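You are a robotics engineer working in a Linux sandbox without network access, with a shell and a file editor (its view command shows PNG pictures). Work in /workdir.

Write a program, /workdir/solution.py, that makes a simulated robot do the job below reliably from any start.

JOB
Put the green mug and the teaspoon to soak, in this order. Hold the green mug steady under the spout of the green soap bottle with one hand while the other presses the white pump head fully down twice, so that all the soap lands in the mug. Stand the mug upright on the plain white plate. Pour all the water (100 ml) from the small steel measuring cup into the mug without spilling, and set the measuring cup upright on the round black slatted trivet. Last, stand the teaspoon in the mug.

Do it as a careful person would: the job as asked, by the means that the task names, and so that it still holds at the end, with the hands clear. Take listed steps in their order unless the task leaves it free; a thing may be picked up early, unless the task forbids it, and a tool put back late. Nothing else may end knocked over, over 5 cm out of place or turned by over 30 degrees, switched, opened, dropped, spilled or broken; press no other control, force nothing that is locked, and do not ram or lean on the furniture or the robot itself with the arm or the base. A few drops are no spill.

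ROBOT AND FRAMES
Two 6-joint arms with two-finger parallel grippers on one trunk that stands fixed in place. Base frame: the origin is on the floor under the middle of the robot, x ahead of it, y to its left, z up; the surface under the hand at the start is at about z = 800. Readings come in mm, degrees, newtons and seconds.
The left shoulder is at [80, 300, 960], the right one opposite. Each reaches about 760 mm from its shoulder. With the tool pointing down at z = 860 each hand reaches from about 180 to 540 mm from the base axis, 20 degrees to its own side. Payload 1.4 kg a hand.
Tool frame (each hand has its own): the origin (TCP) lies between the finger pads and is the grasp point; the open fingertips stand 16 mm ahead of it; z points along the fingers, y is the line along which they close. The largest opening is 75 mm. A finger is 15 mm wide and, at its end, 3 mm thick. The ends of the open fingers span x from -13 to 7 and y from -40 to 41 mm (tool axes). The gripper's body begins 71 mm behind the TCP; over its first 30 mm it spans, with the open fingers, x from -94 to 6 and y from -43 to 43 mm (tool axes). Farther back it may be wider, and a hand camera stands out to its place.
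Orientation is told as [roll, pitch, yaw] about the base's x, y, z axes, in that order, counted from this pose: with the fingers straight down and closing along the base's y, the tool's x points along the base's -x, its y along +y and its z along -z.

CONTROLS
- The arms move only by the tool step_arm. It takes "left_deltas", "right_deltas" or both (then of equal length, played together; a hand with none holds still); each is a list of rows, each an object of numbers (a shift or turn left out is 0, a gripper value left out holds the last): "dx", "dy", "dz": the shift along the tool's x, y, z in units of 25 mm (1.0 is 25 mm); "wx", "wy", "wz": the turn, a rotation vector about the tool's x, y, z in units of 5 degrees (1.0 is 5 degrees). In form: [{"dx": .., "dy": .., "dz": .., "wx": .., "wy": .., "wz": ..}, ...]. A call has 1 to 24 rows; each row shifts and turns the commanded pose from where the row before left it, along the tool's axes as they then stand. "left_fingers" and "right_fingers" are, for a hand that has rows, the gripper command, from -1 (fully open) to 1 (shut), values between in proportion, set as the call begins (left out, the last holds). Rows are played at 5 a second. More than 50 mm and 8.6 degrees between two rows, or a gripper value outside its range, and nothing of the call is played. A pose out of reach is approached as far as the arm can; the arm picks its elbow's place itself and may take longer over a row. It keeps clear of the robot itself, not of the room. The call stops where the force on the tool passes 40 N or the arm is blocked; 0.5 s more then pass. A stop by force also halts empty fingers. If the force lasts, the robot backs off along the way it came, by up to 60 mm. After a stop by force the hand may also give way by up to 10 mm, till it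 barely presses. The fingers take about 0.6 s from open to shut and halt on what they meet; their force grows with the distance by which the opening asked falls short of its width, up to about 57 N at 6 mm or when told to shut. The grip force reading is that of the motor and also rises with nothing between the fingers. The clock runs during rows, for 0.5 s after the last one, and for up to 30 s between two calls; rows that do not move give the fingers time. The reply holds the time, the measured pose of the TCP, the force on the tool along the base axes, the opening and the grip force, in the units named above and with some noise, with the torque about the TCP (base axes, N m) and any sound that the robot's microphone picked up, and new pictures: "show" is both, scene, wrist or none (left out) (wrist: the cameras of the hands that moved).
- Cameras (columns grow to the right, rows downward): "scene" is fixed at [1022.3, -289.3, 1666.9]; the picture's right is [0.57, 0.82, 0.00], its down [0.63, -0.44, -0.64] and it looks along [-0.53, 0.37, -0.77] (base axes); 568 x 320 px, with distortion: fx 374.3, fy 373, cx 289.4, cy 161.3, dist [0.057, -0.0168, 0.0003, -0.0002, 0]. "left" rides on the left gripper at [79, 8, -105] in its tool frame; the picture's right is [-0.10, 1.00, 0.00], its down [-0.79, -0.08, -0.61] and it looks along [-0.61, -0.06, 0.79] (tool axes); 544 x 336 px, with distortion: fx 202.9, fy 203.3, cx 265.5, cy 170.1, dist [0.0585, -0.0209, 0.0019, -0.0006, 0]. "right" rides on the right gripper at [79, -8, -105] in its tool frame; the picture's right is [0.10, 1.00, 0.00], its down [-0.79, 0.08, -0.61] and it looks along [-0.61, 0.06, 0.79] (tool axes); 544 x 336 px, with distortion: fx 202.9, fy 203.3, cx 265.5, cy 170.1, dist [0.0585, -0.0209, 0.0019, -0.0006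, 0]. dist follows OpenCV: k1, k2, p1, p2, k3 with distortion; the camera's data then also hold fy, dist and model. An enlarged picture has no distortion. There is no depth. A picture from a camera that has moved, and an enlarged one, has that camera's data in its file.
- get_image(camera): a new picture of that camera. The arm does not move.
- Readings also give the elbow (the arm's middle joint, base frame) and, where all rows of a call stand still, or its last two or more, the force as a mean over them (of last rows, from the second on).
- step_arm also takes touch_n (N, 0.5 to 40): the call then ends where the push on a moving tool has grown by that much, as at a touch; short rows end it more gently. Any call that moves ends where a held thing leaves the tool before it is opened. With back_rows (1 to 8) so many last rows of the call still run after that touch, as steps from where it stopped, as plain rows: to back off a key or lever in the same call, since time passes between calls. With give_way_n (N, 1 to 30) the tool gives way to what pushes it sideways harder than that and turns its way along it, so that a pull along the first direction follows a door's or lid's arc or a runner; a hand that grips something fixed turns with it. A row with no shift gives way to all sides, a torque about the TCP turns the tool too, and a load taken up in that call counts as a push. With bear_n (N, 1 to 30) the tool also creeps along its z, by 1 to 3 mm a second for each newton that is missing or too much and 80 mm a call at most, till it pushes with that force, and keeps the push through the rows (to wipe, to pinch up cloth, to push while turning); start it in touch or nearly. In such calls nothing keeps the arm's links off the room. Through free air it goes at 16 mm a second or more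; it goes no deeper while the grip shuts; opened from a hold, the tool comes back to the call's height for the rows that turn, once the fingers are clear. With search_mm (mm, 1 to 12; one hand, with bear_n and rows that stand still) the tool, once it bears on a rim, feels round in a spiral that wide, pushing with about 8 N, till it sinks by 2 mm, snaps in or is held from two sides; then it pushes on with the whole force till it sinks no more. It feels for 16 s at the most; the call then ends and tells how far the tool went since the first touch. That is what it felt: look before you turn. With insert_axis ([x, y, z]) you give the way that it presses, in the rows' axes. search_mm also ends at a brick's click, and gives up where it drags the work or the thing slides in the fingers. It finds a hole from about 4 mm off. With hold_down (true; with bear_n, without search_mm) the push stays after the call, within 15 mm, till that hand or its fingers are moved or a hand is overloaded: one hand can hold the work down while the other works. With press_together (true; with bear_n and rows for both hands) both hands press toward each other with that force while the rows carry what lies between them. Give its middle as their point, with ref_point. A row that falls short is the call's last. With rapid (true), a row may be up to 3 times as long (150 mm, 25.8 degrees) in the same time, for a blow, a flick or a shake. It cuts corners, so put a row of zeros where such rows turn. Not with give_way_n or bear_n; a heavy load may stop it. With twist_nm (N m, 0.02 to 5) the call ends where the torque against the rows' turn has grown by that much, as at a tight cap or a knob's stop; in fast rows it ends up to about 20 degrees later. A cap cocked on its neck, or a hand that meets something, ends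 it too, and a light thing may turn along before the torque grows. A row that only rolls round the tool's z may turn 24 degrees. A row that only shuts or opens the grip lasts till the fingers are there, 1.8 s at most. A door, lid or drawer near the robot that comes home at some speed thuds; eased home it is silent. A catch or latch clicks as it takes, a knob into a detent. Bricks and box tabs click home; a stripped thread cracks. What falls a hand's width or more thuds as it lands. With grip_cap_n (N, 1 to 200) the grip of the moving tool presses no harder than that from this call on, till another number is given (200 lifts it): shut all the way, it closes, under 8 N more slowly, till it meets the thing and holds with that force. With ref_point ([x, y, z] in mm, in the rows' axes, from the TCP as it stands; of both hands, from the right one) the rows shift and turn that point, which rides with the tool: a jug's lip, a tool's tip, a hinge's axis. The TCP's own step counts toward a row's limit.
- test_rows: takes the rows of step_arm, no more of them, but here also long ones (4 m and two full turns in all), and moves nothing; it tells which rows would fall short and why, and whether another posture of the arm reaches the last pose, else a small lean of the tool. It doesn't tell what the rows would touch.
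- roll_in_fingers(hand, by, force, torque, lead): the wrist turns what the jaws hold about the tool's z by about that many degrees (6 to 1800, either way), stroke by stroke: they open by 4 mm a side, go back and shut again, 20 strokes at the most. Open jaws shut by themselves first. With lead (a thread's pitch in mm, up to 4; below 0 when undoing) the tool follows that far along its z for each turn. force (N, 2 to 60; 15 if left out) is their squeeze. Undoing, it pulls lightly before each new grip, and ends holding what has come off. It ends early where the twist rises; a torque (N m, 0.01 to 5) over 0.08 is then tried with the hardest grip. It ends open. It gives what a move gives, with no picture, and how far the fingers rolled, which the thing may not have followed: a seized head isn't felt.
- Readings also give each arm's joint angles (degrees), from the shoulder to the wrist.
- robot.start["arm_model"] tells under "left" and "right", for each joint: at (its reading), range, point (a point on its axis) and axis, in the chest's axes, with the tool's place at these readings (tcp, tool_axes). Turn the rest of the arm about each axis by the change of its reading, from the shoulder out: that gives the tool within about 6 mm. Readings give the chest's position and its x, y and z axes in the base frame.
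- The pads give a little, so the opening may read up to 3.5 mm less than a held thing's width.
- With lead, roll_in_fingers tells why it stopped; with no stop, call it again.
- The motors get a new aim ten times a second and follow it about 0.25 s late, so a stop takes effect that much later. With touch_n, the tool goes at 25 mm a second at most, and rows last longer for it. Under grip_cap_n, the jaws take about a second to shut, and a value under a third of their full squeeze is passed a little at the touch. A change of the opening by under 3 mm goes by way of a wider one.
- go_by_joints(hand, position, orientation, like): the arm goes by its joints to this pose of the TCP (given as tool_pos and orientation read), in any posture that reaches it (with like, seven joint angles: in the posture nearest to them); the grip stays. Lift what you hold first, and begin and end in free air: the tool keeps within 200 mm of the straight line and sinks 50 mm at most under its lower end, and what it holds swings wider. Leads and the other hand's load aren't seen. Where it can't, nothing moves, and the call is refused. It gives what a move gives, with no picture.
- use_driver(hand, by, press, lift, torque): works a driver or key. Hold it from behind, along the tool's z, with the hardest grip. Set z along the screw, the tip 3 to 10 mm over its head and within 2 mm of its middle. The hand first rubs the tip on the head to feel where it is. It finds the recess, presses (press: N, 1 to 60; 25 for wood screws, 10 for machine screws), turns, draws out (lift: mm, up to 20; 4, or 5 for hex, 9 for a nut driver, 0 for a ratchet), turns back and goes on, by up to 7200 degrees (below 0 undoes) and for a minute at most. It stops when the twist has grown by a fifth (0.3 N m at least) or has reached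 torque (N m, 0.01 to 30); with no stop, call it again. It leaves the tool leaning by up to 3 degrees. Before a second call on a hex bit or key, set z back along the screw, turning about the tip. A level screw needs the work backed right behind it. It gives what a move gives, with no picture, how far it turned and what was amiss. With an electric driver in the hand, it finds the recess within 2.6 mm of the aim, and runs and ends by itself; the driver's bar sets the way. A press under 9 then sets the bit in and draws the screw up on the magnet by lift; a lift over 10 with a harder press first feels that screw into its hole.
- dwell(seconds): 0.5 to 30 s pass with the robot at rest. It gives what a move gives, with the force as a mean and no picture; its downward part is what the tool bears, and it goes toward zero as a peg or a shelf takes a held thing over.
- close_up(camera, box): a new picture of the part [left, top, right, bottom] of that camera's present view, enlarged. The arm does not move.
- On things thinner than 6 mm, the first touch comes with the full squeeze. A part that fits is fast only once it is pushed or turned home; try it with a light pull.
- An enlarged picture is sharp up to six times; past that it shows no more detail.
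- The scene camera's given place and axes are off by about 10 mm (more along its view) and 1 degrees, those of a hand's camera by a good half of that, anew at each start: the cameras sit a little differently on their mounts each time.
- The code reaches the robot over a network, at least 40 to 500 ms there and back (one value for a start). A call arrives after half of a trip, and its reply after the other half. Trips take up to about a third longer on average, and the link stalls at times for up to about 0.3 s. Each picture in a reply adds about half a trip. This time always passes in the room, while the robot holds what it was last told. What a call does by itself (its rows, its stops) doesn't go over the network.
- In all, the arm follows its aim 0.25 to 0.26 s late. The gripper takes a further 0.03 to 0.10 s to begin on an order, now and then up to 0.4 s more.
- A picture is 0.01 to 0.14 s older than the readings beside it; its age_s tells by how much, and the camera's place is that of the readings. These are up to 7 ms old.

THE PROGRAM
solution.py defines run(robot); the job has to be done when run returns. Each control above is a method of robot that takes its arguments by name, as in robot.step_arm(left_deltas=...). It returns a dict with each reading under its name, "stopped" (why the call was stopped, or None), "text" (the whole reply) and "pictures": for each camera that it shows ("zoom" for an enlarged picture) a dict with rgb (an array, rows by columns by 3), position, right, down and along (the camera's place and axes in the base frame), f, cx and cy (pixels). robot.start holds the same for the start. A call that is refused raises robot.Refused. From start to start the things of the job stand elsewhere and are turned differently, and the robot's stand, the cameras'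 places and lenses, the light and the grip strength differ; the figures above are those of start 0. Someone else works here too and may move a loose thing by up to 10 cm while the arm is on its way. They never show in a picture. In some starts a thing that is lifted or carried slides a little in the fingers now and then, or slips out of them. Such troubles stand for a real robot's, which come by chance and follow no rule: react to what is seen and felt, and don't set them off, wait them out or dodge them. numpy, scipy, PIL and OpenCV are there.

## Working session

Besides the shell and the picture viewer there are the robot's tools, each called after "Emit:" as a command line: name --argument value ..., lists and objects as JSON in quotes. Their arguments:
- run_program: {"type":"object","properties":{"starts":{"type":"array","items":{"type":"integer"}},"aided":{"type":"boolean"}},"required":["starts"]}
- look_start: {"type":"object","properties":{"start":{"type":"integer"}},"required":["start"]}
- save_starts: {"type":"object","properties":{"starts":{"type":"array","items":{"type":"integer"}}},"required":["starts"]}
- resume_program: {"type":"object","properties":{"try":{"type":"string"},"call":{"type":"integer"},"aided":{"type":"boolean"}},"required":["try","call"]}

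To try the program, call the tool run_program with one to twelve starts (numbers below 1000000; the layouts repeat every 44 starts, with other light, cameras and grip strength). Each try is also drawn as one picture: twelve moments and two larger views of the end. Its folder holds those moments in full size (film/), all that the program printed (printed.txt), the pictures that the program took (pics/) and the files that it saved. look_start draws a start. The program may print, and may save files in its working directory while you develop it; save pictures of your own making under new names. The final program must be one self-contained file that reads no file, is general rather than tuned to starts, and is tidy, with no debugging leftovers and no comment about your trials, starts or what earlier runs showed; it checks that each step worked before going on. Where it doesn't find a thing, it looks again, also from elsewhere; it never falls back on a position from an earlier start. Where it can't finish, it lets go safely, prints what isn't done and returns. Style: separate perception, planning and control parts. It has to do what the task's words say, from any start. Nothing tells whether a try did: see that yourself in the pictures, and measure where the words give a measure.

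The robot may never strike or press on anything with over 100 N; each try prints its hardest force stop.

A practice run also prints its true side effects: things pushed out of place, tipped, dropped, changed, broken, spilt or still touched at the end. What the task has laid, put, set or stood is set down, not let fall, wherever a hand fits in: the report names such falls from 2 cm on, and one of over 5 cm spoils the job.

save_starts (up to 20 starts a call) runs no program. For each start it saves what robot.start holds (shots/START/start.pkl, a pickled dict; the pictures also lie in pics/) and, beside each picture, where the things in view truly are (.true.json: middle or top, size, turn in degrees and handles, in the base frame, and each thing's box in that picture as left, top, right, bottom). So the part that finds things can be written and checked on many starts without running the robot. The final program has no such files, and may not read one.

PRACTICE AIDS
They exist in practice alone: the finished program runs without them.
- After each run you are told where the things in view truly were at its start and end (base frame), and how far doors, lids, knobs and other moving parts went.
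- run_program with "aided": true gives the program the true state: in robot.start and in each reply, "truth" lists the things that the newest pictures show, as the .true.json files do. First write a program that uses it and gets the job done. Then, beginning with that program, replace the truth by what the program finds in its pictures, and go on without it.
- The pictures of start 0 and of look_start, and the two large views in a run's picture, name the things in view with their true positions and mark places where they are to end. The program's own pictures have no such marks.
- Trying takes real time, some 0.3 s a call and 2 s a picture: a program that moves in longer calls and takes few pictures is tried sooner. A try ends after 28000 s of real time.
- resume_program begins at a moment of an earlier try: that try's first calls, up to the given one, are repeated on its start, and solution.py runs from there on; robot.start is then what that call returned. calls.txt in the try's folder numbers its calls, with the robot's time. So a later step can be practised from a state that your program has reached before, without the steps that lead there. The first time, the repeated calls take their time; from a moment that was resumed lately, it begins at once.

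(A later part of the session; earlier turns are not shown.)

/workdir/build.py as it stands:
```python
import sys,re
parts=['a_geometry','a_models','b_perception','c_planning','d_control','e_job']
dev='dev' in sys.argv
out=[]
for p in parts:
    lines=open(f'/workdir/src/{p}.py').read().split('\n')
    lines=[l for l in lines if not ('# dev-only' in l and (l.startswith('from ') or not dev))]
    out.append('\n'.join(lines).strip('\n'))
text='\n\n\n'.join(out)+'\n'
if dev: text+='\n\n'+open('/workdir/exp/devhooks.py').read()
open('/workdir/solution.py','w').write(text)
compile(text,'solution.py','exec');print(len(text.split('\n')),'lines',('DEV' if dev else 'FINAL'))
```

```bash
cd /workdir; grep -n "def stroke" -B22 -A22 src/d_control.py; grep -n "def _play" -A45 src/d_control.py | head -80; ls runs/068_start275 | head -20; tail -30 runs/068_start275/calls.txt
```

```text
117-                break
118-            way = np.sign(error) * (np.abs(error) > 0.3 * DEADBAND)
119-            slack = np.where(way == 0, 0.0, way * DEADBAND - self.lead)
120-            self.bias += np.where(np.abs(slack) < 0.5 * DEADBAND, 0.9 * error * np.abs(way),
121-                                  way * np.maximum(np.abs(error) - np.abs(slack), 0.0))
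122-            self.lead = self.lead + slack
123-            self.follow(self.goal[None], 0.5)
124-        if self.miss() > MAX_MISS:
125-            self.bias = former
126-        return self.miss() <= MAX_MISS
127-
128-    def fingers(self, opening, force=200.0):
129-        """Open to a width; at zero, shut with at most that force."""
130-        command = float(np.clip(1.0 - 2.0 * opening / FULL_OPENING, -1.0, 1.0))
131-        self._play(np.tile(self.aim, (6, 1)), grip_cap_n=force, **{self.side + "_fingers": command})
132-
133-    def _pressing(self, bottom, share=1.0):
134-        return np.linspace(self.aim, pressing_aim(bottom, self.side, share) + self.bias + self.lead, 10)
135-
136-    def can_stroke(self, bottom):
137-        return self.can_play(self._pressing(bottom)[1:])
138-
139:    def stroke(self, bottom):
140-        """Press down toward these joint angles and let up again in one call, with as much force to spare as there is room for."""
141-        firmer = (self._pressing(bottom, share) for share in (1.3, 1.2, 1.1))
142-        near = (down for down in firmer if length(np.diff(carry(forward(down[::9], self.side), FINGERTIP), axis=0)) < MAX_LAG)
143-        down = next((down for down in near if self.can_play(down[1:])), self._pressing(bottom))
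144-        with suppress(Blocked):  # by the end of the pump's travel
145-            self._play(np.vstack([down[1:], np.tile(down[-1], (6, 1)), down[-2::-1]]))
146-
147-    def softness(self):
148-        """How far the load's point sinks for each newton."""
149-        places = carry(forward(np.array([self.goal, self.goal + self._sag(self.goal, 1.0)]), self.side), self.load_point)
150-        return places[0, 2] - places[1, 2]
151-
152-
153-class Mover:
154-    """Moves both arms among the things. Poses are where the tools truly are."""
155-
156-    WATCH_DISTANCE = 90.0
157-
158-    def __init__(self, arms, planner):
159-        self.arms, self.planner, self.belief = arms, planner, planner.belief
160-        self.floor, self.trails = TABLE_Z, {}
161-        for side, arm in arms.items():
60:    def _play(self, aims, **options):
61-        """Play one call, and tell if the command went where it was told; if not, take it from the readings."""
62-        reply = self.robot.step_arm(**{self.side + "_deltas": self.rows(aims)}, **options)
63-        if reply["stopped"]:
64-            self.restart_command(reply)
65-            self.partner.restart_command(self.reply)
66-            raise (Blocked if "blocked" in reply["stopped"] else Trouble)(f"the {self.side} arm was stopped: {reply['stopped']}")
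67-        self._read(reply)
68-        if "out of reach" in reply["text"]:
69-            self._forget_command()
70-            self.aim -= self._sag(self.joints, self.load)
71-            return False
72-        self.aim = aims[-1]
73-        return True
74-
75-    def follow(self, path, speed=1.0, load=None):
76-        """Go along a path as far as the robot will, and tell if that is all. With load, the weight borne changes to it on the way."""
77-        path = np.vstack([self.goal, path])
78-        loads = np.linspace(self.load, self.load if load is None else load, len(path))
79-        leads = [self.lead]
80-        for step in np.diff(path, axis=0):
81-            leads.append(np.clip(leads[-1] + 2.0 * step, -DEADBAND, DEADBAND))
82-        aims = np.vstack([self.aim, (path + self.bias + leads - self._sag(path, loads))[1:]])
83-        aims = np.clip(aims, JOINT_LOW - [0, 1, 1.5, 0.7, 0.7, 0.7], JOINT_HIGH + 0.7)
84-        poses = forward(aims, self.side)
85-        steps = untwist(inverse(poses[:-1]) @ poses[1:])
86-        cost = np.max([length(steps[:, :3]) / ROW_SHIFT, length(steps[:, 3:]) / ROW_TURN,
87-                       np.abs(np.diff(aims, axis=0)).max(1) / ROW_JOINT], axis=0) / speed
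88-        progress = np.r_[0.0, np.cumsum(cost + 1e-6)]
89-        calls = int(np.ceil(progress[-1] / (MAX_ROWS - EASE_ROWS - 1)))
90-        for call in range(calls):
91-            share = progress[-1] / calls
92-            count = int(np.ceil(share)) + (EASE_ROWS if share > 0.4 else 1)
93-            pace = np.minimum(np.minimum(np.arange(count), np.arange(count)[::-1]) + 1.0, EASE_ROWS + 1)
94-            at = share * (call + np.cumsum(pace) / pace.sum())
95-            part = np.stack([np.interp(at, progress, column) for column in np.c_[aims, path, leads, loads].T], -1)
96-            if not self.can_play(part[:, :6]):
97-                return False
98-            self.goal, self.lead, self.load = part[-1, 6:12], part[-1, 12:18], part[-1, 18]
99-            if not self._play(part[:, :6]):
100-                return False
101-        return True
102-
103-    def miss(self):
104-        """How far the tool reads from where it should be."""
105-        return length(forward(self.joints, self.side)[:3, 3] - forward(self.goal, self.side)[:3, 3])
calls.txt
film
film.png
log.txt
pics
printed.txt
solution.py
table.png
track001.pkl
track002.pkl
track003.pkl
track004.pkl
track005.pkl
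track006.pkl
track007.pkl
track008.pkl
track009.pkl
track011.pkl
track012.pkl
track013.pkl
293 361.9 s test_rows
294 362.1 s test_rows
295 364.0 s step_arm
296 364.3 s test_rows
297 366.2 s step_arm
298 371.7 s step_arm
299 371.9 s test_rows
300 373.7 s step_arm
301 373.9 s test_rows
302 376.0 s step_arm
303 377.2 s dwell
304 377.5 s get_image
305 378.4 s close_up
306 378.9 s test_rows
307 380.7 s step_arm
308 380.9 s test_rows
309 382.4 s step_arm
310 382.6 s test_rows
311 384.3 s step_arm
312 384.6 s test_rows
313 386.1 s step_arm
314 387.3 s dwell
315 387.5 s get_image
316 388.3 s close_up
317 388.9 s test_rows
318 390.7 s step_arm
319 390.9 s test_rows
320 392.5 s step_arm
321 393.7 s dwell
322 393.9 s get_image
```

```bash
cd /workdir; for d in runs/065_start26* runs/065_start27*; do echo $d; grep -B1 "on_pump" $d/log.txt | grep -v "^--" | cut -c1-110 | paste - - | head -4 | cut -c1-170; done; grep -n "class Press" -A45 src/c_planning.py | head -120
```

```text
runs/065_start260
 191.2       step l 6 [ 572.3 -186.   981.7] w 0.0 F [-2.9  2.   2.2] 	 191.2   on_pump True [-1.1  0.4  2.7] tilt 81
 196.8       step l 24 [ 574.7 -187.   981.5] w 0.0 F [ 2.2 -0.7  1.6] 	 196.8   on_pump True [ 1.3 -0.6  2.8] tilt 81
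 228.4       step l 6 [ 573.  -187.5  980.8] w 0.0 F [1.6 0.1 2.9] 	 228.4   on_pump True [-1.2 -1.6  2.7] tilt 81
 234.0       step l 24 [ 574.7 -187.9  979.6] w 0.0 F [ 5.4 -4.4  0.9] 	 234.0   on_pump True [ 0.5 -2.1  1.8] tilt 81
runs/065_start261
 236.1       step l 6 [ 540.6 -233.2  962.8] w 0.0 F [-8.9  9.8  1.6] 	 236.1   on_pump True [2.8 2.3 1.6] tilt 81
 241.9       step l 24 [ 544.  -236.2  962.3] w 0.0 F [ 2.2 -3.   1.1] 	 241.9   on_pump True [ 6.  -0.5  1.7] tilt 81
 279.3       step l 6 [ 538.5 -238.1  962.7] w 0.0 F [-0.6  0.2  4.2] 	 279.3   on_pump True [ 0.4 -2.6  2.6] tilt 81
 285.1       step l 24 [ 541.5 -240.3  960.5] w 0.0 F [-5.1  5.8  0.6] 	 285.1   on_pump True [ 3.2 -4.6  0.9] tilt 81
runs/065_start262
 238.3       step l 6 [756.2 -14.9 979.9] w 0.0 F [-8.1  3.3  2.8] 	 238.3   on_pump True [-0.5 -0.5  2.9] tilt 89
 243.8       step l 24 [757.  -16.5 978.8] w 0.0 F [-9.3  5.4  2.3] 	 243.8   on_pump True [ 0.2 -2.1  2.4] tilt 89
 269.4       step l 6 [757.6 -14.1 980.3] w 0.0 F [-4.1  1.7  2.7] 	 269.4   on_pump True [ 0.2 -0.7  3.3] tilt 89
 274.9       step l 24 [758.8 -15.7 979.4] w 0.0 F [ 6.9 -2.9  1. ] 	 274.9   on_pump True [ 1.3 -2.3  3. ] tilt 89
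runs/065_start263
 194.6       step l 6 [525.1  52.  994.2] w 0.0 F [-1.1  0.2  1.4] 	 194.6   on_pump True [ 1.3 -2.   0.7] tilt 48
 200.7       step l 24 [522.3  52.  996. ] w 0.0 F [ 4.9 -1.   3.8] 	 200.7   on_pump True [-1.8 -2.   2.5] tilt 48
 221.5       step l 6 [526.2  52.7 994.1] w 0.0 F [-1.4  0.1  2.9] 	 221.5   on_pump True [ 1.8 -1.9  0.3] tilt 48
 227.3       step l 24 [524.7  51.9 994.8] w 0.0 F [-7.6  1.8 -0.3] 	 227.3   on_pump True [ 0.2 -2.7  1. ] tilt 48
runs/065_start264
runs/065_start265
 153.0       step l 6 [ 523.9 -240.2  990.3] w 0.0 F [-5.   4.4  2.3] 	 153.0   on_pump True [ 1.4 -2.4  8.7] tilt 81
 158.4       step l 24 [ 523.6 -240.8  989.7] w 0.0 F [-4.1  5.4  0.9] 	 158.4   on_pump True [ 1.1 -3.1  8.2] tilt 81
 190.0       step l 6 [ 521.4 -240.1  990.8] w 0.0 F [-5.   4.3  2. ] 	 190.0   on_pump True [-0.1 -2.4  2.5] tilt 81
 195.4       step l 24 [ 522.8 -241.2  989.7] w 0.0 F [ 6.7 -6.1  1.9] 	 195.4   on_pump True [ 1.4 -3.6  1.8] tilt 81
runs/065_start266
 238.6       step l 6 [ 741.2   51.9 1005.8] w 0.6 F [-4.3  1.3  2.5] 	 238.6   on_pump True [ 0.2 -3.   5.3] tilt 81
 244.3       step l 24 [ 742.5   51.3 1005.9] w 0.6 F [ 8.4 -3.3  2.5] 	 244.3   on_pump True [ 1.9 -3.7  5.6] tilt 81
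 266.4       step l 6 [ 741.9   54.6 1006.7] w 0.6 F [-4.8  2.1  1.4] 	 266.4   on_pump True [ 0.8 -0.1  6.2] tilt 81
 271.9       step l 24 [ 742.7   52.9 1006.2] w 0.6 F [-9.2  3.8  0.7] 	 271.9   on_pump True [ 1.9 -1.9  5.8] tilt 81
runs/065_start267
 169.7       step l 6 [575.7   0.  999.8] w 0.0 F [ 4.3 -3.7  3.9] 	 169.7   on_pump True [2.4 0.4 1.1] tilt 48
 175.5       step l 24 [ 571.     1.9 1000.1] w 0.0 F [-8.   5.6 -2.5] 	 175.5   on_pump True [-2.5  2.5  1.5] tilt 48
 197.7       step l 6 [ 574.1   -1.4 1000.4] w 0.0 F [ 3.9 -2.2  2.1] 	 197.7   on_pump True [ 1.1 -0.6  1.5] tilt 48
 203.4       step l 24 [ 570.9    0.4 1000.3] w 0.0 F [ 0.  -0.9  1.8] 	 203.4   on_pump True [-2.2  1.3  1.5] tilt 48
runs/065_start268
 164.0       step l 6 [744.3  -6.2 991.2] w 0.0 F [-1.7  1.1  2.9] 	 164.0   on_pump True [1.2 2.8 2.7] tilt 89
 169.4       step l 24 [745.3  -6.3 990.5] w 0.0 F [-6.9  2.4  1.6] 	 169.4   on_pump True [2.3 2.6 2.3] tilt 89
 202.7       step l 6 [743.3  -8.6 991.1] w 0.0 F [-5.3  3.1  2.6] 	 202.7   on_pump True [ 0.3 -0.1  3.4] tilt 89
 208.2       step l 24 [744.2 -10.1 990.3] w 0.0 F [-5.4  1.7 -0.2] 	 208.2   on_pump True [ 1.5 -1.7  3. ] tilt 89
runs/065_start269
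 256.1       step r 6 [ 578.4 -299.3  993. ] w 0.0 F [ 2.1 -0.8  3.2] 	 256.1   on_pump True [ 1.   0.1 -0. ] tilt 35
 261.9       step r 24 [ 578.8 -298.5  993.7] w 0.0 F [ 6.5 -0.6  5.1] 	 261.9   on_pump True [1.4 0.9 0.7] tilt 35
 286.1       step r 6 [ 577.9 -300.1  993.3] w 0.0 F [-3.4  1.2  0.7] 	 286.1   on_pump True [ 0.6 -0.4  0.7] tilt 35
 291.8       step r 24 [ 578.  -300.3  993.7] w 0.0 F [4.6 0.8 4.6] 	 291.8   on_pump True [ 0.7 -0.6  1.2] tilt 35
runs/065_start270
 158.2       step r 6 [571.1 103.  999.1] w 0.0 F [-1.2 -1.7  3.1] 	 158.2   on_pump True [1.1 0.5 2.7] tilt 65
 163.7       step r 24 [573.6 103.8 998.3] w 0.0 F [-4.5 -2.7 -0.4] 	 163.7   on_pump True [3.8 1.4 2.3] tilt 65
 181.2       step r 6 [571.2 103.4 998.9] w 0.0 F [0.8 1.2 4.9] 	 181.2   on_pump True [1.3 0.6 2. ] tilt 65
 186.7       step r 24 [572.5 105.5 998. ] w 0.0 F [-7.6 -5.9 -0.3] 	 186.7   on_pump True [2.7 2.8 1.4] tilt 65
runs/065_start271
 168.5       step l 6 [627.5  54.9 982. ] w 0.0 F [-0.8  0.6  3.5] 	 168.5   on_pump True [-0.  -0.8  0.5] tilt 74
 174.2       step l 24 [629.   54.  980.5] w 0.0 F [-7.6  1.1  1.3] 	 174.2   on_pump True [ 1.4 -1.8 -0.7] tilt 74
 193.5       step l 6 [628.   55.4 982.1] w 0.0 F [-2.1  1.4  3.2] 	 193.5   on_pump True [ 0.2 -0.6  1.1] tilt 74
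 199.2       step l 24 [629.   54.4 980.8] w 0.0 F [-8.2  2.2  1.7] 	 199.2   on_pump True [ 1.1 -1.6 -0.1] tilt 74
529:class Press:
530-    """One of the press_paths, with the beads that the arm sweeps through, and those of its command."""
531-    way: int
532-    cost: float
533-    body: np.ndarray
534-    command: np.ndarray
535-
536-    def cost_beside(self, body, command):
537-        """The cost beside the other arm. The robot keeps the commands of its arms apart too."""
538-        gaps = np.array([sphere_gap(body, self.body).min() - 8.0, sphere_gap(command, self.command).min() + 2.0])
539-        return self.cost + (3.0 * shortfall(gaps, 40.0) + 0.5 * np.maximum(-gaps, 0.0)).sum() if gaps.min() > -5.0 else np.inf
540-
541-
542-def holder_beads(space, joints, grasp):
543-    """An arm with the mug in its hand as it truly stands, and the arm as it is commanded."""
544-    mug = move_beads(space.tool(joints), load_beads("mug", grasp.hold))
545-    return coarse(space.arm(joints, grasp.widths[1]) + [mug[:24], mug[24:36], mug[36:-2]]), coarse(arm_parts(joints, space.side, grasp.widths[1]))
546-
547-
548-class SoapStation(Station):
549-    """Hold the mug under the nozzle in such a way that the other hand can press the pump."""
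550-
551-    def __init__(self, planner):
552-        bottle = planner.belief.pose("bottle")
553-        super().__init__("mug", *soap_paths(planner.belief), (), False)
554-        self.stream = move_beads(bottle, beads([NOZZLE, NOZZLE - 60.0 * UP], 7, 4))
555-        self.presses = {side: self._presses(planner, side) for side in SIDES}
556-
557-    @staticmethod
558-    def _presses(planner, side):
559-        space = planner.space(side, without=("bottle", "mug"), other_arm=False)
560-        paths, costs = press_paths(planner.belief)
561-        costs = costs + space.strain(paths, 2.0) + 2.0 * np.nan_to_num(np.abs(space.joints(paths[:, -1])[:, 4])) / 90.0
562-        able, presses = np.flatnonzero(np.isfinite(costs)), []
563-        marks = carry(paths[able, 1], np.array([-WRIST_TO_TCP, CAMERA_STALK[-1, :3]])).reshape(-1, 6)
564-        for way in able[peaks(marks, -costs[able], 18.0, 70)]:
565-            joints = space.joints(paths[way])
566-            aims = pressing_aim(joints[-1], side, np.linspace(0.0, 1.0, 6))
567-            if joint_room(aims).min() > 1.0:
568-                presses.append(Press(way, costs[way], coarse(space.arm(joints[::2], 2.0)), coarse(arm_parts(aims, side, 2.0))))
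569-        return presses
570-
571-    def rate(self, space, grasp):
572-        costs, presses = super().rate(space, grasp), self.presses[other_side(space.side)]
573-        totals = np.full(len(costs), np.inf)
574-        for way in np.argsort(costs)[:40 * bool(presses)]:
```

```bash
cd /workdir; ls runs/066_start274; cat exp/pumptest.py | head -30
```

```text
calls.txt
film
film.png
pics
printed.txt
solution.py

def _pump(self, side, station, way):
    presser = other_side(side)
    self.hold_under_nozzle(side, station, way)
    self.scout.check(side, ("mug", "bottle"))
    presses = self.reach_pump(presser, station())
    press = next(presses)
    before, under = soap_paths(self.belief)[0][way]
    d=(before-under)[:3,3]*[1,1,0];d*=55/length(d)
    self.mover.glide(side, shift(d) @ self.mover.goal(side), 0.3)
    while self.strokes < 30:
        for height in (20.0, 9.0)[self.strokes>1:]:
            if self.strokes<2 or self.strokes%4==0: self.scout.check(presser, ("bottle",))
            self.mover.aim(presser, raised(press_paths(self.belief)[0][press, 1], height), 0.3)
        path = press_paths(self.belief)[0][press]
        self.press_pump(presser, path)
    print('strokes',self.strokes,PUMP_FORCE,'tilt %d'%(180-lean_of(path[1])),'soft %.1f'%self.arms[presser].softness(),self.doubts)
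    self.sight.rest(6.0)
    raise GiveUp('test over')
Job.pump_soap=_pump
Job.wind_up=lambda s:s.steps.clear()
```

```bash
cd /workdir; python3 build.py final; python3 tools/unused.py; grep -c "dev-only\|_LOG\|pickle\|open(" solution.py; cp solution.py exp/final_069.py; rm -rf exp/src_069; cp -r src exp/src_069
```

```text
2566 lines FINAL
0
```

Emit:
run_program --starts '[284,285,286,287,288,289,290,291,292,293,294,295]' --aided false

```text
start 284: the program ran to its end; ended at 716 s after 690 calls; force stops 0; side effects: none; picture: runs/069_start284/film.png
truly, at the start (base frame, mm): mug middle [355.0, -233.0, 847.0], turned 66.0 degrees; soap pump middle [519.0, -250.0, 965.0], slid to -0.0 (shut 0.0, open 13.0); side plate middle [381.0, -422.0, 810.0], turned -87.0 degrees; measuring cup middle [356.0, 10.0, 826.0], turned 110.0 degrees; trivet middle [744.0, -148.0, 809.0], turned -95.0 degrees; teaspoon middle [529.0, 26.0, 807.0], turned 40.0 degrees; soap bottle middle [530.0, -250.0, 866.0], turned 0.0 degrees; small tray middle [717.0, -424.0, 810.0], turned 90.0 degrees; plastic cup middle [723.0, -474.0, 841.0], turned 65.0 degrees; measuring jug middle [730.0, 100.0, 872.0], turned 50.0 degrees; kitchen roll middle [320.0, -700.0, 915.0], turned 90.0 degrees
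truly, at the end (base frame, mm): mug middle [396.0, -408.0, 854.0], turned 60.0 degrees; soap pump middle [519.0, -250.0, 965.0], slid to -0.0 (shut 0.0, open 13.0); side plate middle [381.0, -422.0, 810.0], turned -87.0 degrees; measuring cup middle [687.0, -152.0, 844.0], turned -179.0 degrees; trivet middle [744.0, -148.0, 809.0], turned -95.0 degrees; teaspoon middle [387.0, -445.0, 877.0], turned 86.0 degrees; kitchen roll middle [320.0, -700.0, 915.0], turned 90.0 degrees; soap bottle middle [530.0, -250.0, 866.0], turned 0.0 degrees
truly, parts that move: soap pump slides from 0 (shut) to 13 (open) mm: -0 at the start, -0 to 4.2 on the way, -0 at the end; thermometer button slides from 0 (shut) to 2 (open) mm: -0 at the start, -0 to -0 on the way, -0 at the end
water in the mug: the right arm was stopped: stopped in row 8 (right hand): the held thing left the tool; the commanded pose is now the measured one
teaspoon in the mug: the spoon is no longer in the fingers
teaspoon in the mug: the spoon is no longer in the fingers
All steps done.
In doubt: the cup fell with the water in it, so some may have been spilt

start 285: the program ran to its end; ended at 859 s after 612 calls; force stops 0; side effects: none; picture: runs/069_start285/film.png
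truly, at the start (base frame, mm): mug middle [420.0, 62.0, 847.0], turned 97.0 degrees; soap pump middle [569.0, -50.0, 965.0], slid to -0.0 (shut 0.0, open 13.0); side plate middle [417.0, -276.0, 810.0], turned -165.0 degrees; measuring cup middle [426.0, 239.0, 826.0], turned 103.0 degrees; trivet middle [751.0, 61.0, 809.0], turned 178.0 degrees; teaspoon middle [629.0, 291.0, 807.0], turned 102.0 degrees; kitchen roll middle [370.0, -500.0, 915.0], turned 90.0 degrees; soap bottle middle [580.0, -50.0, 866.0], turned 0.0 degrees; plastic cup middle [773.0, -274.0, 841.0], turned 65.0 degrees; measuring jug middle [780.0, 300.0, 872.0], turned 50.0 degrees; small tray middle [767.0, -224.0, 810.0], turned 90.0 degrees; frying pan middle [736.0, -466.0, 840.0], turned 109.0 degrees
truly, at the end (base frame, mm): mug middle [423.0, -297.0, 854.0], turned -93.0 degrees; soap pump middle [569.0, -50.0, 965.0], slid to -0.0 (shut 0.0, open 13.0); side plate middle [417.0, -276.0, 810.0], turned -165.0 degrees; measuring cup middle [694.0, 77.0, 844.0], turned 166.0 degrees; trivet middle [751.0, 61.0, 809.0], turned 178.0 degrees; teaspoon middle [438.0, -295.0, 877.0], turned 144.0 degrees; kitchen roll middle [370.0, -500.0, 915.0], turned 90.0 degrees
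truly, parts that move: soap pump slides from 0 (shut) to 13 (open) mm: -0 at the start, -0 to 4.3 on the way, -0 at the end
soap in the mug: the right arm was stopped: stopped in row 9 (right hand): the held thing left the tool; the commanded pose is now the measured one
All steps done.

start 286: the program ran to its end; ended at 716 s after 585 calls; force stops 0; side effects: none; picture: runs/069_start286/film.png
truly, at the start (base frame, mm): mug middle [447.0, 43.0, 847.0], turned 88.0 degrees; soap pump middle [569.0, 0.0, 965.0], slid to -0.0 (shut 0.0, open 13.0); side plate middle [389.0, -237.0, 810.0], turned -132.0 degrees; measuring cup middle [497.0, 156.0, 826.0], turned 1.0 degrees; trivet middle [720.0, 130.0, 809.0], turned 90.0 degrees; teaspoon middle [589.0, 309.0, 807.0], turned 60.0 degrees; kitchen roll middle [370.0, -450.0, 915.0], turned 90.0 degrees; soap bottle middle [580.0, 0.0, 866.0], turned 0.0 degrees; measuring jug middle [780.0, 350.0, 872.0], turned 50.0 degrees; plastic cup middle [773.0, -224.0, 841.0], turned 65.0 degrees; small tray middle [767.0, -174.0, 810.0], turned 90.0 degrees; frying pan middle [736.0, -416.0, 840.0], turned 109.0 degrees
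truly, at the end (base frame, mm): mug middle [386.0, -225.0, 854.0], turned 104.0 degrees; soap pump middle [569.0, 0.0, 965.0], slid to -0.0 (shut 0.0, open 13.0); side plate middle [389.0, -237.0, 810.0], turned -132.0 degrees; measuring cup middle [684.0, 136.0, 844.0], turned 165.0 degrees; trivet middle [720.0, 130.0, 809.0], turned 90.0 degrees; teaspoon middle [378.0, -234.0, 874.0], turned -29.0 degrees; kitchen roll middle [370.0, -450.0, 915.0], turned 90.0 degrees
truly, parts that move: soap pump slides from 0 (shut) to 13 (open) mm: -0 at the start, -0 to 3.5 on the way, -0 at the end; thermometer button slides from 0 (shut) to 2 (open) mm: -0 at the start, -0 to -0 on the way, -0 at the end
water in the mug: the cup is no longer in the fingers
teaspoon in the mug: the spoon has been moved
teaspoon in the mug: the spoon needs another way
All steps done.
In doubt: the cup fell with the water in it, so some may have been spilt

start 287: the program ran to its end; ended at 695 s after 618 calls; force stops 0; side effects: none; picture: runs/069_start287/film.png
truly, at the start (base frame, mm): mug middle [367.0, 183.0, 847.0], turned -111.0 degrees; soap pump middle [569.0, 200.0, 965.0], slid to -0.0 (shut 0.0, open 13.0); side plate middle [414.0, -20.0, 810.0], turned 168.0 degrees; measuring cup middle [423.0, 427.0, 826.0], turned 53.0 degrees; trivet middle [751.0, 339.0, 809.0], turned 90.0 degrees; teaspoon middle [603.0, 560.0, 807.0], turned 119.0 degrees; kitchen roll middle [370.0, -250.0, 915.0], turned 90.0 degrees; skimmer middle [400.0, -550.0, 809.0], turned 90.0 degrees; soap bottle middle [580.0, 200.0, 866.0], turned 0.0 degrees; tongs middle [535.0, -555.0, 815.0], turned 90.0 degrees; frying pan middle [736.0, -216.0, 840.0],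 turned 109.0 degrees
truly, at the end (base frame, mm): mug middle [406.0, -21.0, 854.0], turned 150.0 degrees; soap pump middle [569.0, 200.0, 965.0], slid to -0.0 (shut 0.0, open 13.0); side plate middle [414.0, -20.0, 810.0], turned 168.0 degrees; measuring cup middle [716.0, 336.0, 844.0], turned 179.0 degrees; trivet middle [751.0, 339.0, 809.0], turned 90.0 degrees; teaspoon middle [422.0, -52.0, 877.0], turned 92.0 degrees; kitchen roll middle [370.0, -250.0, 915.0], turned 90.0 degrees; skimmer middle [400.0, -550.0, 809.0], turned 90.0 degrees; lid middle [450.0, -800.0, 1058.0], turned 90.0 degrees; tongs middle [535.0, -555.0, 815.0], turned 90.0 degrees
truly, parts that move: soap pump slides from 0 (shut) to 13 (open) mm: -0 at the start, -0 to 4.4 on the way, -0 at the end
teaspoon in the mug: the spoon is no longer in the fingers
All steps done.

start 288: the program ran to its end; ended at 631 s after 467 calls; force stops 0; side effects: none; picture: runs/069_start288/film.png
truly, at the start (base frame, mm): mug middle [410.0, -23.0, 847.0], turned 172.0 degrees; soap pump middle [519.0, -50.0, 965.0], slid to -0.0 (shut 0.0, open 13.0); side plate middle [388.0, -214.0, 810.0], turned 176.0 degrees; measuring cup middle [409.0, 89.0, 826.0], turned -175.0 degrees; trivet middle [726.0, 64.0, 809.0], turned -18.0 degrees; teaspoon middle [511.0, 301.0, 807.0], turned -132.0 degrees; kitchen roll middle [320.0, -500.0, 915.0], turned 90.0 degrees; soap bottle middle [530.0, -50.0, 866.0], turned 0.0 degrees; plastic cup middle [723.0, -274.0, 841.0], turned 65.0 degrees; measuring jug middle [730.0, 300.0, 872.0], turned 50.0 degrees; small tray middle [717.0, -224.0, 810.0], turned 90.0 degrees; frying pan middle [686.0, -466.0, 840.0], turned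 109.0 degrees
truly, at the end (base frame, mm): mug middle [383.0, -214.0, 854.0], turned 164.0 degrees; soap pump middle [519.0, -50.0, 965.0], slid to -0.0 (shut 0.0, open 13.0); side plate middle [388.0, -214.0, 810.0], turned 176.0 degrees; measuring cup middle [689.0, 73.0, 844.0], turned 165.0 degrees; trivet middle [726.0, 64.0, 809.0], turned -18.0 degrees; teaspoon middle [399.0, -241.0, 877.0], turned 93.0 degrees; kitchen roll middle [320.0, -500.0, 915.0], turned 90.0 degrees
truly, parts that move: soap pump slides from 0 (shut) to 13 (open) mm: -0 at the start, -0 to 3.1 on the way, -0 at the end
All steps done.

start 289: the program ran to its end; ended at 581 s after 446 calls; force stops 0; side effects: none; picture: runs/069_start289/film.png
truly, at the start (base frame, mm): mug middle [402.0, 38.0, 847.0], turned -158.0 degrees; soap pump middle [569.0, 0.0, 965.0], slid to -0.0 (shut 0.0, open 13.0); side plate middle [392.0, -213.0, 810.0], turned -139.0 degrees; measuring cup middle [409.0, 258.0, 826.0], turned 125.0 degrees; trivet middle [741.0, 85.0, 809.0], turned 173.0 degrees; teaspoon middle [560.0, 354.0, 807.0], turned 89.0 degrees; kitchen roll middle [370.0, -450.0, 915.0], turned 90.0 degrees; soap bottle middle [580.0, 0.0, 866.0], turned 0.0 degrees; plastic cup middle [773.0, -224.0, 841.0], turned 65.0 degrees; measuring jug middle [780.0, 350.0, 872.0], turned 50.0 degrees; small tray middle [767.0, -174.0, 810.0], turned 90.0 degrees; frying pan middle [736.0, -416.0, 840.0], turned 109.0 degrees
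truly, at the end (base frame, mm): mug middle [383.0, -200.0, 854.0], turned 120.0 degrees; soap pump middle [569.0, 0.0, 965.0], slid to -0.0 (shut 0.0, open 13.0); side plate middle [392.0, -213.0, 810.0], turned -139.0 degrees; measuring cup middle [704.0, 98.0, 844.0], turned 166.0 degrees; trivet middle [741.0, 85.0, 809.0], turned 173.0 degrees; teaspoon middle [386.0, -235.0, 876.0], turned 70.0 degrees; kitchen roll middle [370.0, -450.0, 915.0], turned 90.0 degrees
truly, parts that move: soap pump slides from 0 (shut) to 13 (open) mm: -0 at the start, -0 to 2.8 on the way, -0 at the end; thermometer button slides from 0 (shut) to 2 (open) mm: -0 at the start, -0 to -0 on the way, -0 at the end
All steps done.

start 290: the program ran to its end; ended at 593 s after 559 calls; force stops 1, the hardest at 40 N; side effects: none; picture: runs/069_start290/film.png
truly, at the start (base frame, mm): mug middle [441.0, 42.0, 847.0], turned 141.0 degrees; soap pump middle [569.0, 0.0, 965.0], slid to -0.0 (shut 0.0, open 13.0); side plate middle [439.0, -211.0, 810.0], turned -1.0 degrees; measuring cup middle [439.0, 345.0, 826.0], turned 102.0 degrees; trivet middle [749.0, 113.0, 809.0], turned 90.0 degrees; teaspoon middle [590.0, 216.0, 807.0], turned -96.0 degrees; kitchen roll middle [370.0, -450.0, 915.0], turned 90.0 degrees; soap bottle middle [580.0, 0.0, 866.0], turned 0.0 degrees; plastic cup middle [773.0, -224.0, 841.0], turned 65.0 degrees; measuring jug middle [780.0, 350.0, 872.0], turned 50.0 degrees; small tray middle [767.0, -174.0, 810.0], turned 90.0 degrees; frying pan middle [736.0, -416.0, 840.0], turned 109.0 degrees
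truly, at the end (base frame, mm): mug middle [429.0, -200.0, 854.0], turned 120.0 degrees; soap pump middle [573.0, 9.0, 965.0], slid to -0.0 (shut 0.0, open 13.0); side plate middle [439.0, -211.0, 810.0], turned -1.0 degrees; measuring cup middle [678.0, 100.0, 844.0], turned 166.0 degrees; trivet middle [749.0, 113.0, 809.0], turned 90.0 degrees; teaspoon middle [457.0, -227.0, 878.0], turned 142.0 degrees; kitchen roll middle [370.0, -450.0, 915.0], turned 90.0 degrees
truly, parts that move: soap pump slides from 0 (shut) to 13 (open) mm: -0 at the start, -0 to 2.8 on the way, -0 at the end; thermometer button slides from 0 (shut) to 2 (open) mm: -0 at the start, -0 to -0 on the way, -0 at the end
soap in the mug: the right arm was stopped: stopped in row 12 (right hand): the force on the tool passed its limit at 40 N (the readings are from after the stop); the commanded pose is now the measured one
teaspoon in the mug: the spoon needs another way
All steps done.

start 291: the program ran to its end; ended at 752 s after 595 calls; force stops 0; side effects: none; picture: runs/069_start291/film.png
truly, at the start (base frame, mm): mug middle [591.0, -179.0, 847.0], turned -147.0 degrees; soap pump middle [756.0, -22.0, 965.0], slid to -0.0 (shut 0.0, open 13.0); side plate middle [779.0, -288.0, 810.0], turned -72.0 degrees; measuring cup middle [446.0, 45.0, 826.0], turned -148.0 degrees; trivet middle [771.0, 177.0, 809.0], turned 135.0 degrees; teaspoon middle [566.0, 192.0, 807.0], turned -157.0 degrees; measuring jug middle [658.0, 375.0, 872.0], turned 95.0 degrees
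truly, at the end (base frame, mm): mug middle [763.0, -289.0, 854.0], turned 180.0 degrees; soap pump middle [756.0, -22.0, 965.0], slid to -0.0 (shut 0.0, open 13.0); side plate middle [779.0, -288.0, 810.0], turned -72.0 degrees; measuring cup middle [732.0, 165.0, 844.0], turned -164.0 degrees; trivet middle [771.0, 177.0, 809.0], turned 135.0 degrees; teaspoon middle [797.0, -276.0, 877.0], turned -152.0 degrees
truly, parts that move: soap pump slides from 0 (shut) to 13 (open) mm: -0 at the start, -0 to 2.9 on the way, -0 at the end
teaspoon in the mug: the spoon has been moved
All steps done.

start 292: the program ran to its end; ended at 804 s after 665 calls; force stops 0; side effects: none; picture: runs/069_start292/film.png
truly, at the start (base frame, mm): mug middle [572.0, -85.0, 847.0], turned -107.0 degrees; soap pump middle [756.0, 49.0, 965.0], slid to -0.0 (shut 0.0, open 13.0); side plate middle [761.0, -218.0, 810.0], turned 28.0 degrees; measuring cup middle [450.0, 130.0, 826.0], turned 38.0 degrees; trivet middle [776.0, 262.0, 809.0], turned -42.0 degrees; teaspoon middle [624.0, 187.0, 807.0], turned -53.0 degrees; measuring jug middle [658.0, 445.0, 872.0], turned 95.0 degrees; soap bottle middle [764.0, 57.0, 866.0], turned 45.0 degrees
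truly, at the end (base frame, mm): mug middle [745.0, -220.0, 854.0], turned -165.0 degrees; soap pump middle [756.0, 48.0, 965.0], slid to -0.0 (shut 0.0, open 13.0); side plate middle [761.0, -218.0, 810.0], turned 28.0 degrees; measuring cup middle [718.0, 275.0, 844.0], turned 165.0 degrees; trivet middle [776.0, 262.0, 809.0], turned -42.0 degrees; teaspoon middle [781.0, -227.0, 878.0], turned 149.0 degrees
truly, parts that move: soap pump slides from 0 (shut) to 13 (open) mm: -0 at the start, -0 to 3.3 on the way, -0 at the end
All steps done.

start 293: the program ran to its end; ended at 832 s after 744 calls; force stops 0; side effects: none; picture: runs/069_start293/film.png
truly, at the start (base frame, mm): mug middle [378.0, -244.0, 847.0], turned 18.0 degrees; soap pump middle [519.0, -250.0, 965.0], slid to -0.0 (shut 0.0, open 13.0); side plate middle [322.0, -502.0, 810.0], turned 169.0 degrees; measuring cup middle [310.0, -35.0, 826.0], turned 99.0 degrees; trivet middle [727.0, -133.0, 809.0], turned 78.0 degrees; teaspoon middle [535.0, -100.0, 807.0], turned 88.0 degrees; kitchen roll middle [320.0, -700.0, 915.0], turned 90.0 degrees; measuring jug middle [730.0, 100.0, 872.0], turned 50.0 degrees
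truly, at the end (base frame, mm): mug middle [342.0, -515.0, 854.0], turned -31.0 degrees; soap pump middle [519.0, -250.0, 965.0], slid to -0.0 (shut 0.0, open 13.0); side plate middle [322.0, -502.0, 810.0], turned 169.0 degrees; measuring cup middle [688.0, -130.0, 844.0], turned 178.0 degrees; trivet middle [727.0, -133.0, 809.0], turned 78.0 degrees; teaspoon middle [338.0, -519.0, 876.0], turned 140.0 degrees; kitchen roll middle [320.0, -700.0, 915.0], turned 90.0 degrees
truly, parts that move: soap pump slides from 0 (shut) to 13 (open) mm: -0 at the start, -0 to 3.5 on the way, -0 at the end; thermometer button slides from 0 (shut) to 2 (open) mm: -0 at the start, -0 to -0 on the way, -0 at the end
teaspoon in the mug: the spoon is gone from its place
teaspoon in the mug: the spoon is not seen under the hand
teaspoon in the mug: the right arm was stopped: stopped in row 9 (right hand): the held thing left the tool; the commanded pose is now the measured one
All steps done.

start 294: the program ran to its end; ended at 516 s after 483 calls; force stops 0; side effects: none; picture: runs/069_start294/film.png
truly, at the start (base frame, mm): mug middle [340.0, -185.0, 847.0], turned -179.0 degrees; soap pump middle [520.0, -250.0, 965.0], slid to -0.0 (shut 0.0, open 13.0); side plate middle [341.0, -465.0, 810.0], turned -23.0 degrees; measuring cup middle [340.0, 3.0, 826.0], turned -135.0 degrees; trivet middle [753.0, -155.0, 809.0], turned 179.0 degrees; teaspoon middle [575.0, -83.0, 807.0], turned 107.0 degrees; soap bottle middle [531.0, -250.0, 866.0], turned 0.0 degrees; small tray middle [717.0, -424.0, 810.0], turned 90.0 degrees; plastic cup middle [723.0, -474.0, 841.0], turned 65.0 degrees; measuring jug middle [730.0, 100.0, 872.0], turned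 50.0 degrees; kitchen roll middle [320.0, -700.0, 915.0], turned 90.0 degrees
truly, at the end (base frame, mm): mug middle [372.0, -531.0, 854.0], turned 127.0 degrees; soap pump middle [520.0, -250.0, 965.0], slid to -0.0 (shut 0.0, open 13.0); side plate middle [377.0, -536.0, 810.0], turned -23.0 degrees; measuring cup middle [713.0, -154.0, 844.0], turned 179.0 degrees; trivet middle [753.0, -155.0, 809.0], turned 179.0 degrees; teaspoon middle [406.0, -546.0, 878.0], turned 172.0 degrees; kitchen roll middle [320.0, -700.0, 915.0], turned 90.0 degrees; soap bottle middle [531.0, -250.0, 866.0], turned 0.0 degrees
truly, parts that move: soap pump slides from 0 (shut) to 13 (open) mm: -0 at the start, -0 to 3.5 on the way, -0 at the end; thermometer button slides from 0 (shut) to 2 (open) mm: -0 at the start, -0 to -0 on the way, -0 at the end
All steps done.

start 295: the program ran to its end; ended at 935 s after 649 calls; force stops 0; side effects: none; picture: runs/069_start295/film.png
truly, at the start (base frame, mm): mug middle [390.0, 139.0, 847.0], turned -167.0 degrees; soap pump middle [569.0, 200.0, 965.0], slid to -0.0 (shut 0.0, open 13.0); side plate middle [388.0, -61.0, 810.0], turned 79.0 degrees; measuring cup middle [374.0, 367.0, 826.0], turned 146.0 degrees; trivet middle [757.0, 332.0, 809.0], turned -179.0 degrees; teaspoon middle [579.0, 330.0, 807.0], turned -86.0 degrees; kitchen roll middle [370.0, -250.0, 915.0], turned 90.0 degrees; skimmer middle [400.0, -550.0, 809.0], turned 90.0 degrees; soap bottle middle [580.0, 200.0, 866.0], turned 0.0 degrees; tongs middle [535.0, -555.0, 815.0], turned 90.0 degrees; oil bottle middle [450.0, -800.0, 931.0], turned 90.0 degrees; frying pan middle [736.0, -216.0, 840.0], turned 109.0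 degrees; lid middle [450.0, -800.0, 1058.0], turned 90.0 degrees; measuring jug middle [780.0, 550.0, 872.0], turned 50.0 degrees
truly, at the end (base frame, mm): mug middle [372.0, -53.0, 854.0], turned 151.0 degrees; soap pump middle [569.0, 200.0, 965.0], slid to -0.0 (shut 0.0, open 13.0); side plate middle [388.0, -61.0, 810.0], turned 79.0 degrees; measuring cup middle [719.0, 321.0, 844.0], turned -166.0 degrees; trivet middle [757.0, 332.0, 809.0], turned -179.0 degrees; teaspoon middle [405.0, -78.0, 878.0], turned 149.0 degrees; kitchen roll middle [370.0, -250.0, 915.0], turned 90.0 degrees; skimmer middle [400.0, -550.0, 809.0], turned 90.0 degrees; lid middle [450.0, -800.0, 1058.0], turned 90.0 degrees
truly, parts that move: soap pump slides from 0 (shut) to 13 (open) mm: -0 at the start, -0 to 3.4 on the way, -0 at the end; thermometer button slides from 0 (shut) to 2 (open) mm: -0 at the start, -0 to -0 on the way, -0 at the end
teaspoon in the mug: the spoon is gone from its place
teaspoon in the mug: the spoon needs another way
teaspoon in the mug: the spoon needs another way
teaspoon in the mug: the spoon needs another way
All steps done.
```

```bash
cd /workdir; cmp solution.py exp/final_069.py && echo same; ls runs/069_start284/film; ls runs/069_start284/pics | tail -6; ls runs/069_start290/pics | wc -l; ls tools
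```

```text
same
00_0s.png
01_32s.png
02_72s.png
03_117s.png
04_148s.png
05_185s.png
06_246s.png
07_306s.png
08_383s.png
09_476s.png
10_589s.png
11_716s.png
730_zoom.json
730_zoom.png
731_zoom.json
731_zoom.png
732_zoom.json
732_zoom.png
310
droop.py
grid.py
kin0.py
lg.sh
mont.py
picks.py
sub.py
unused.py
```

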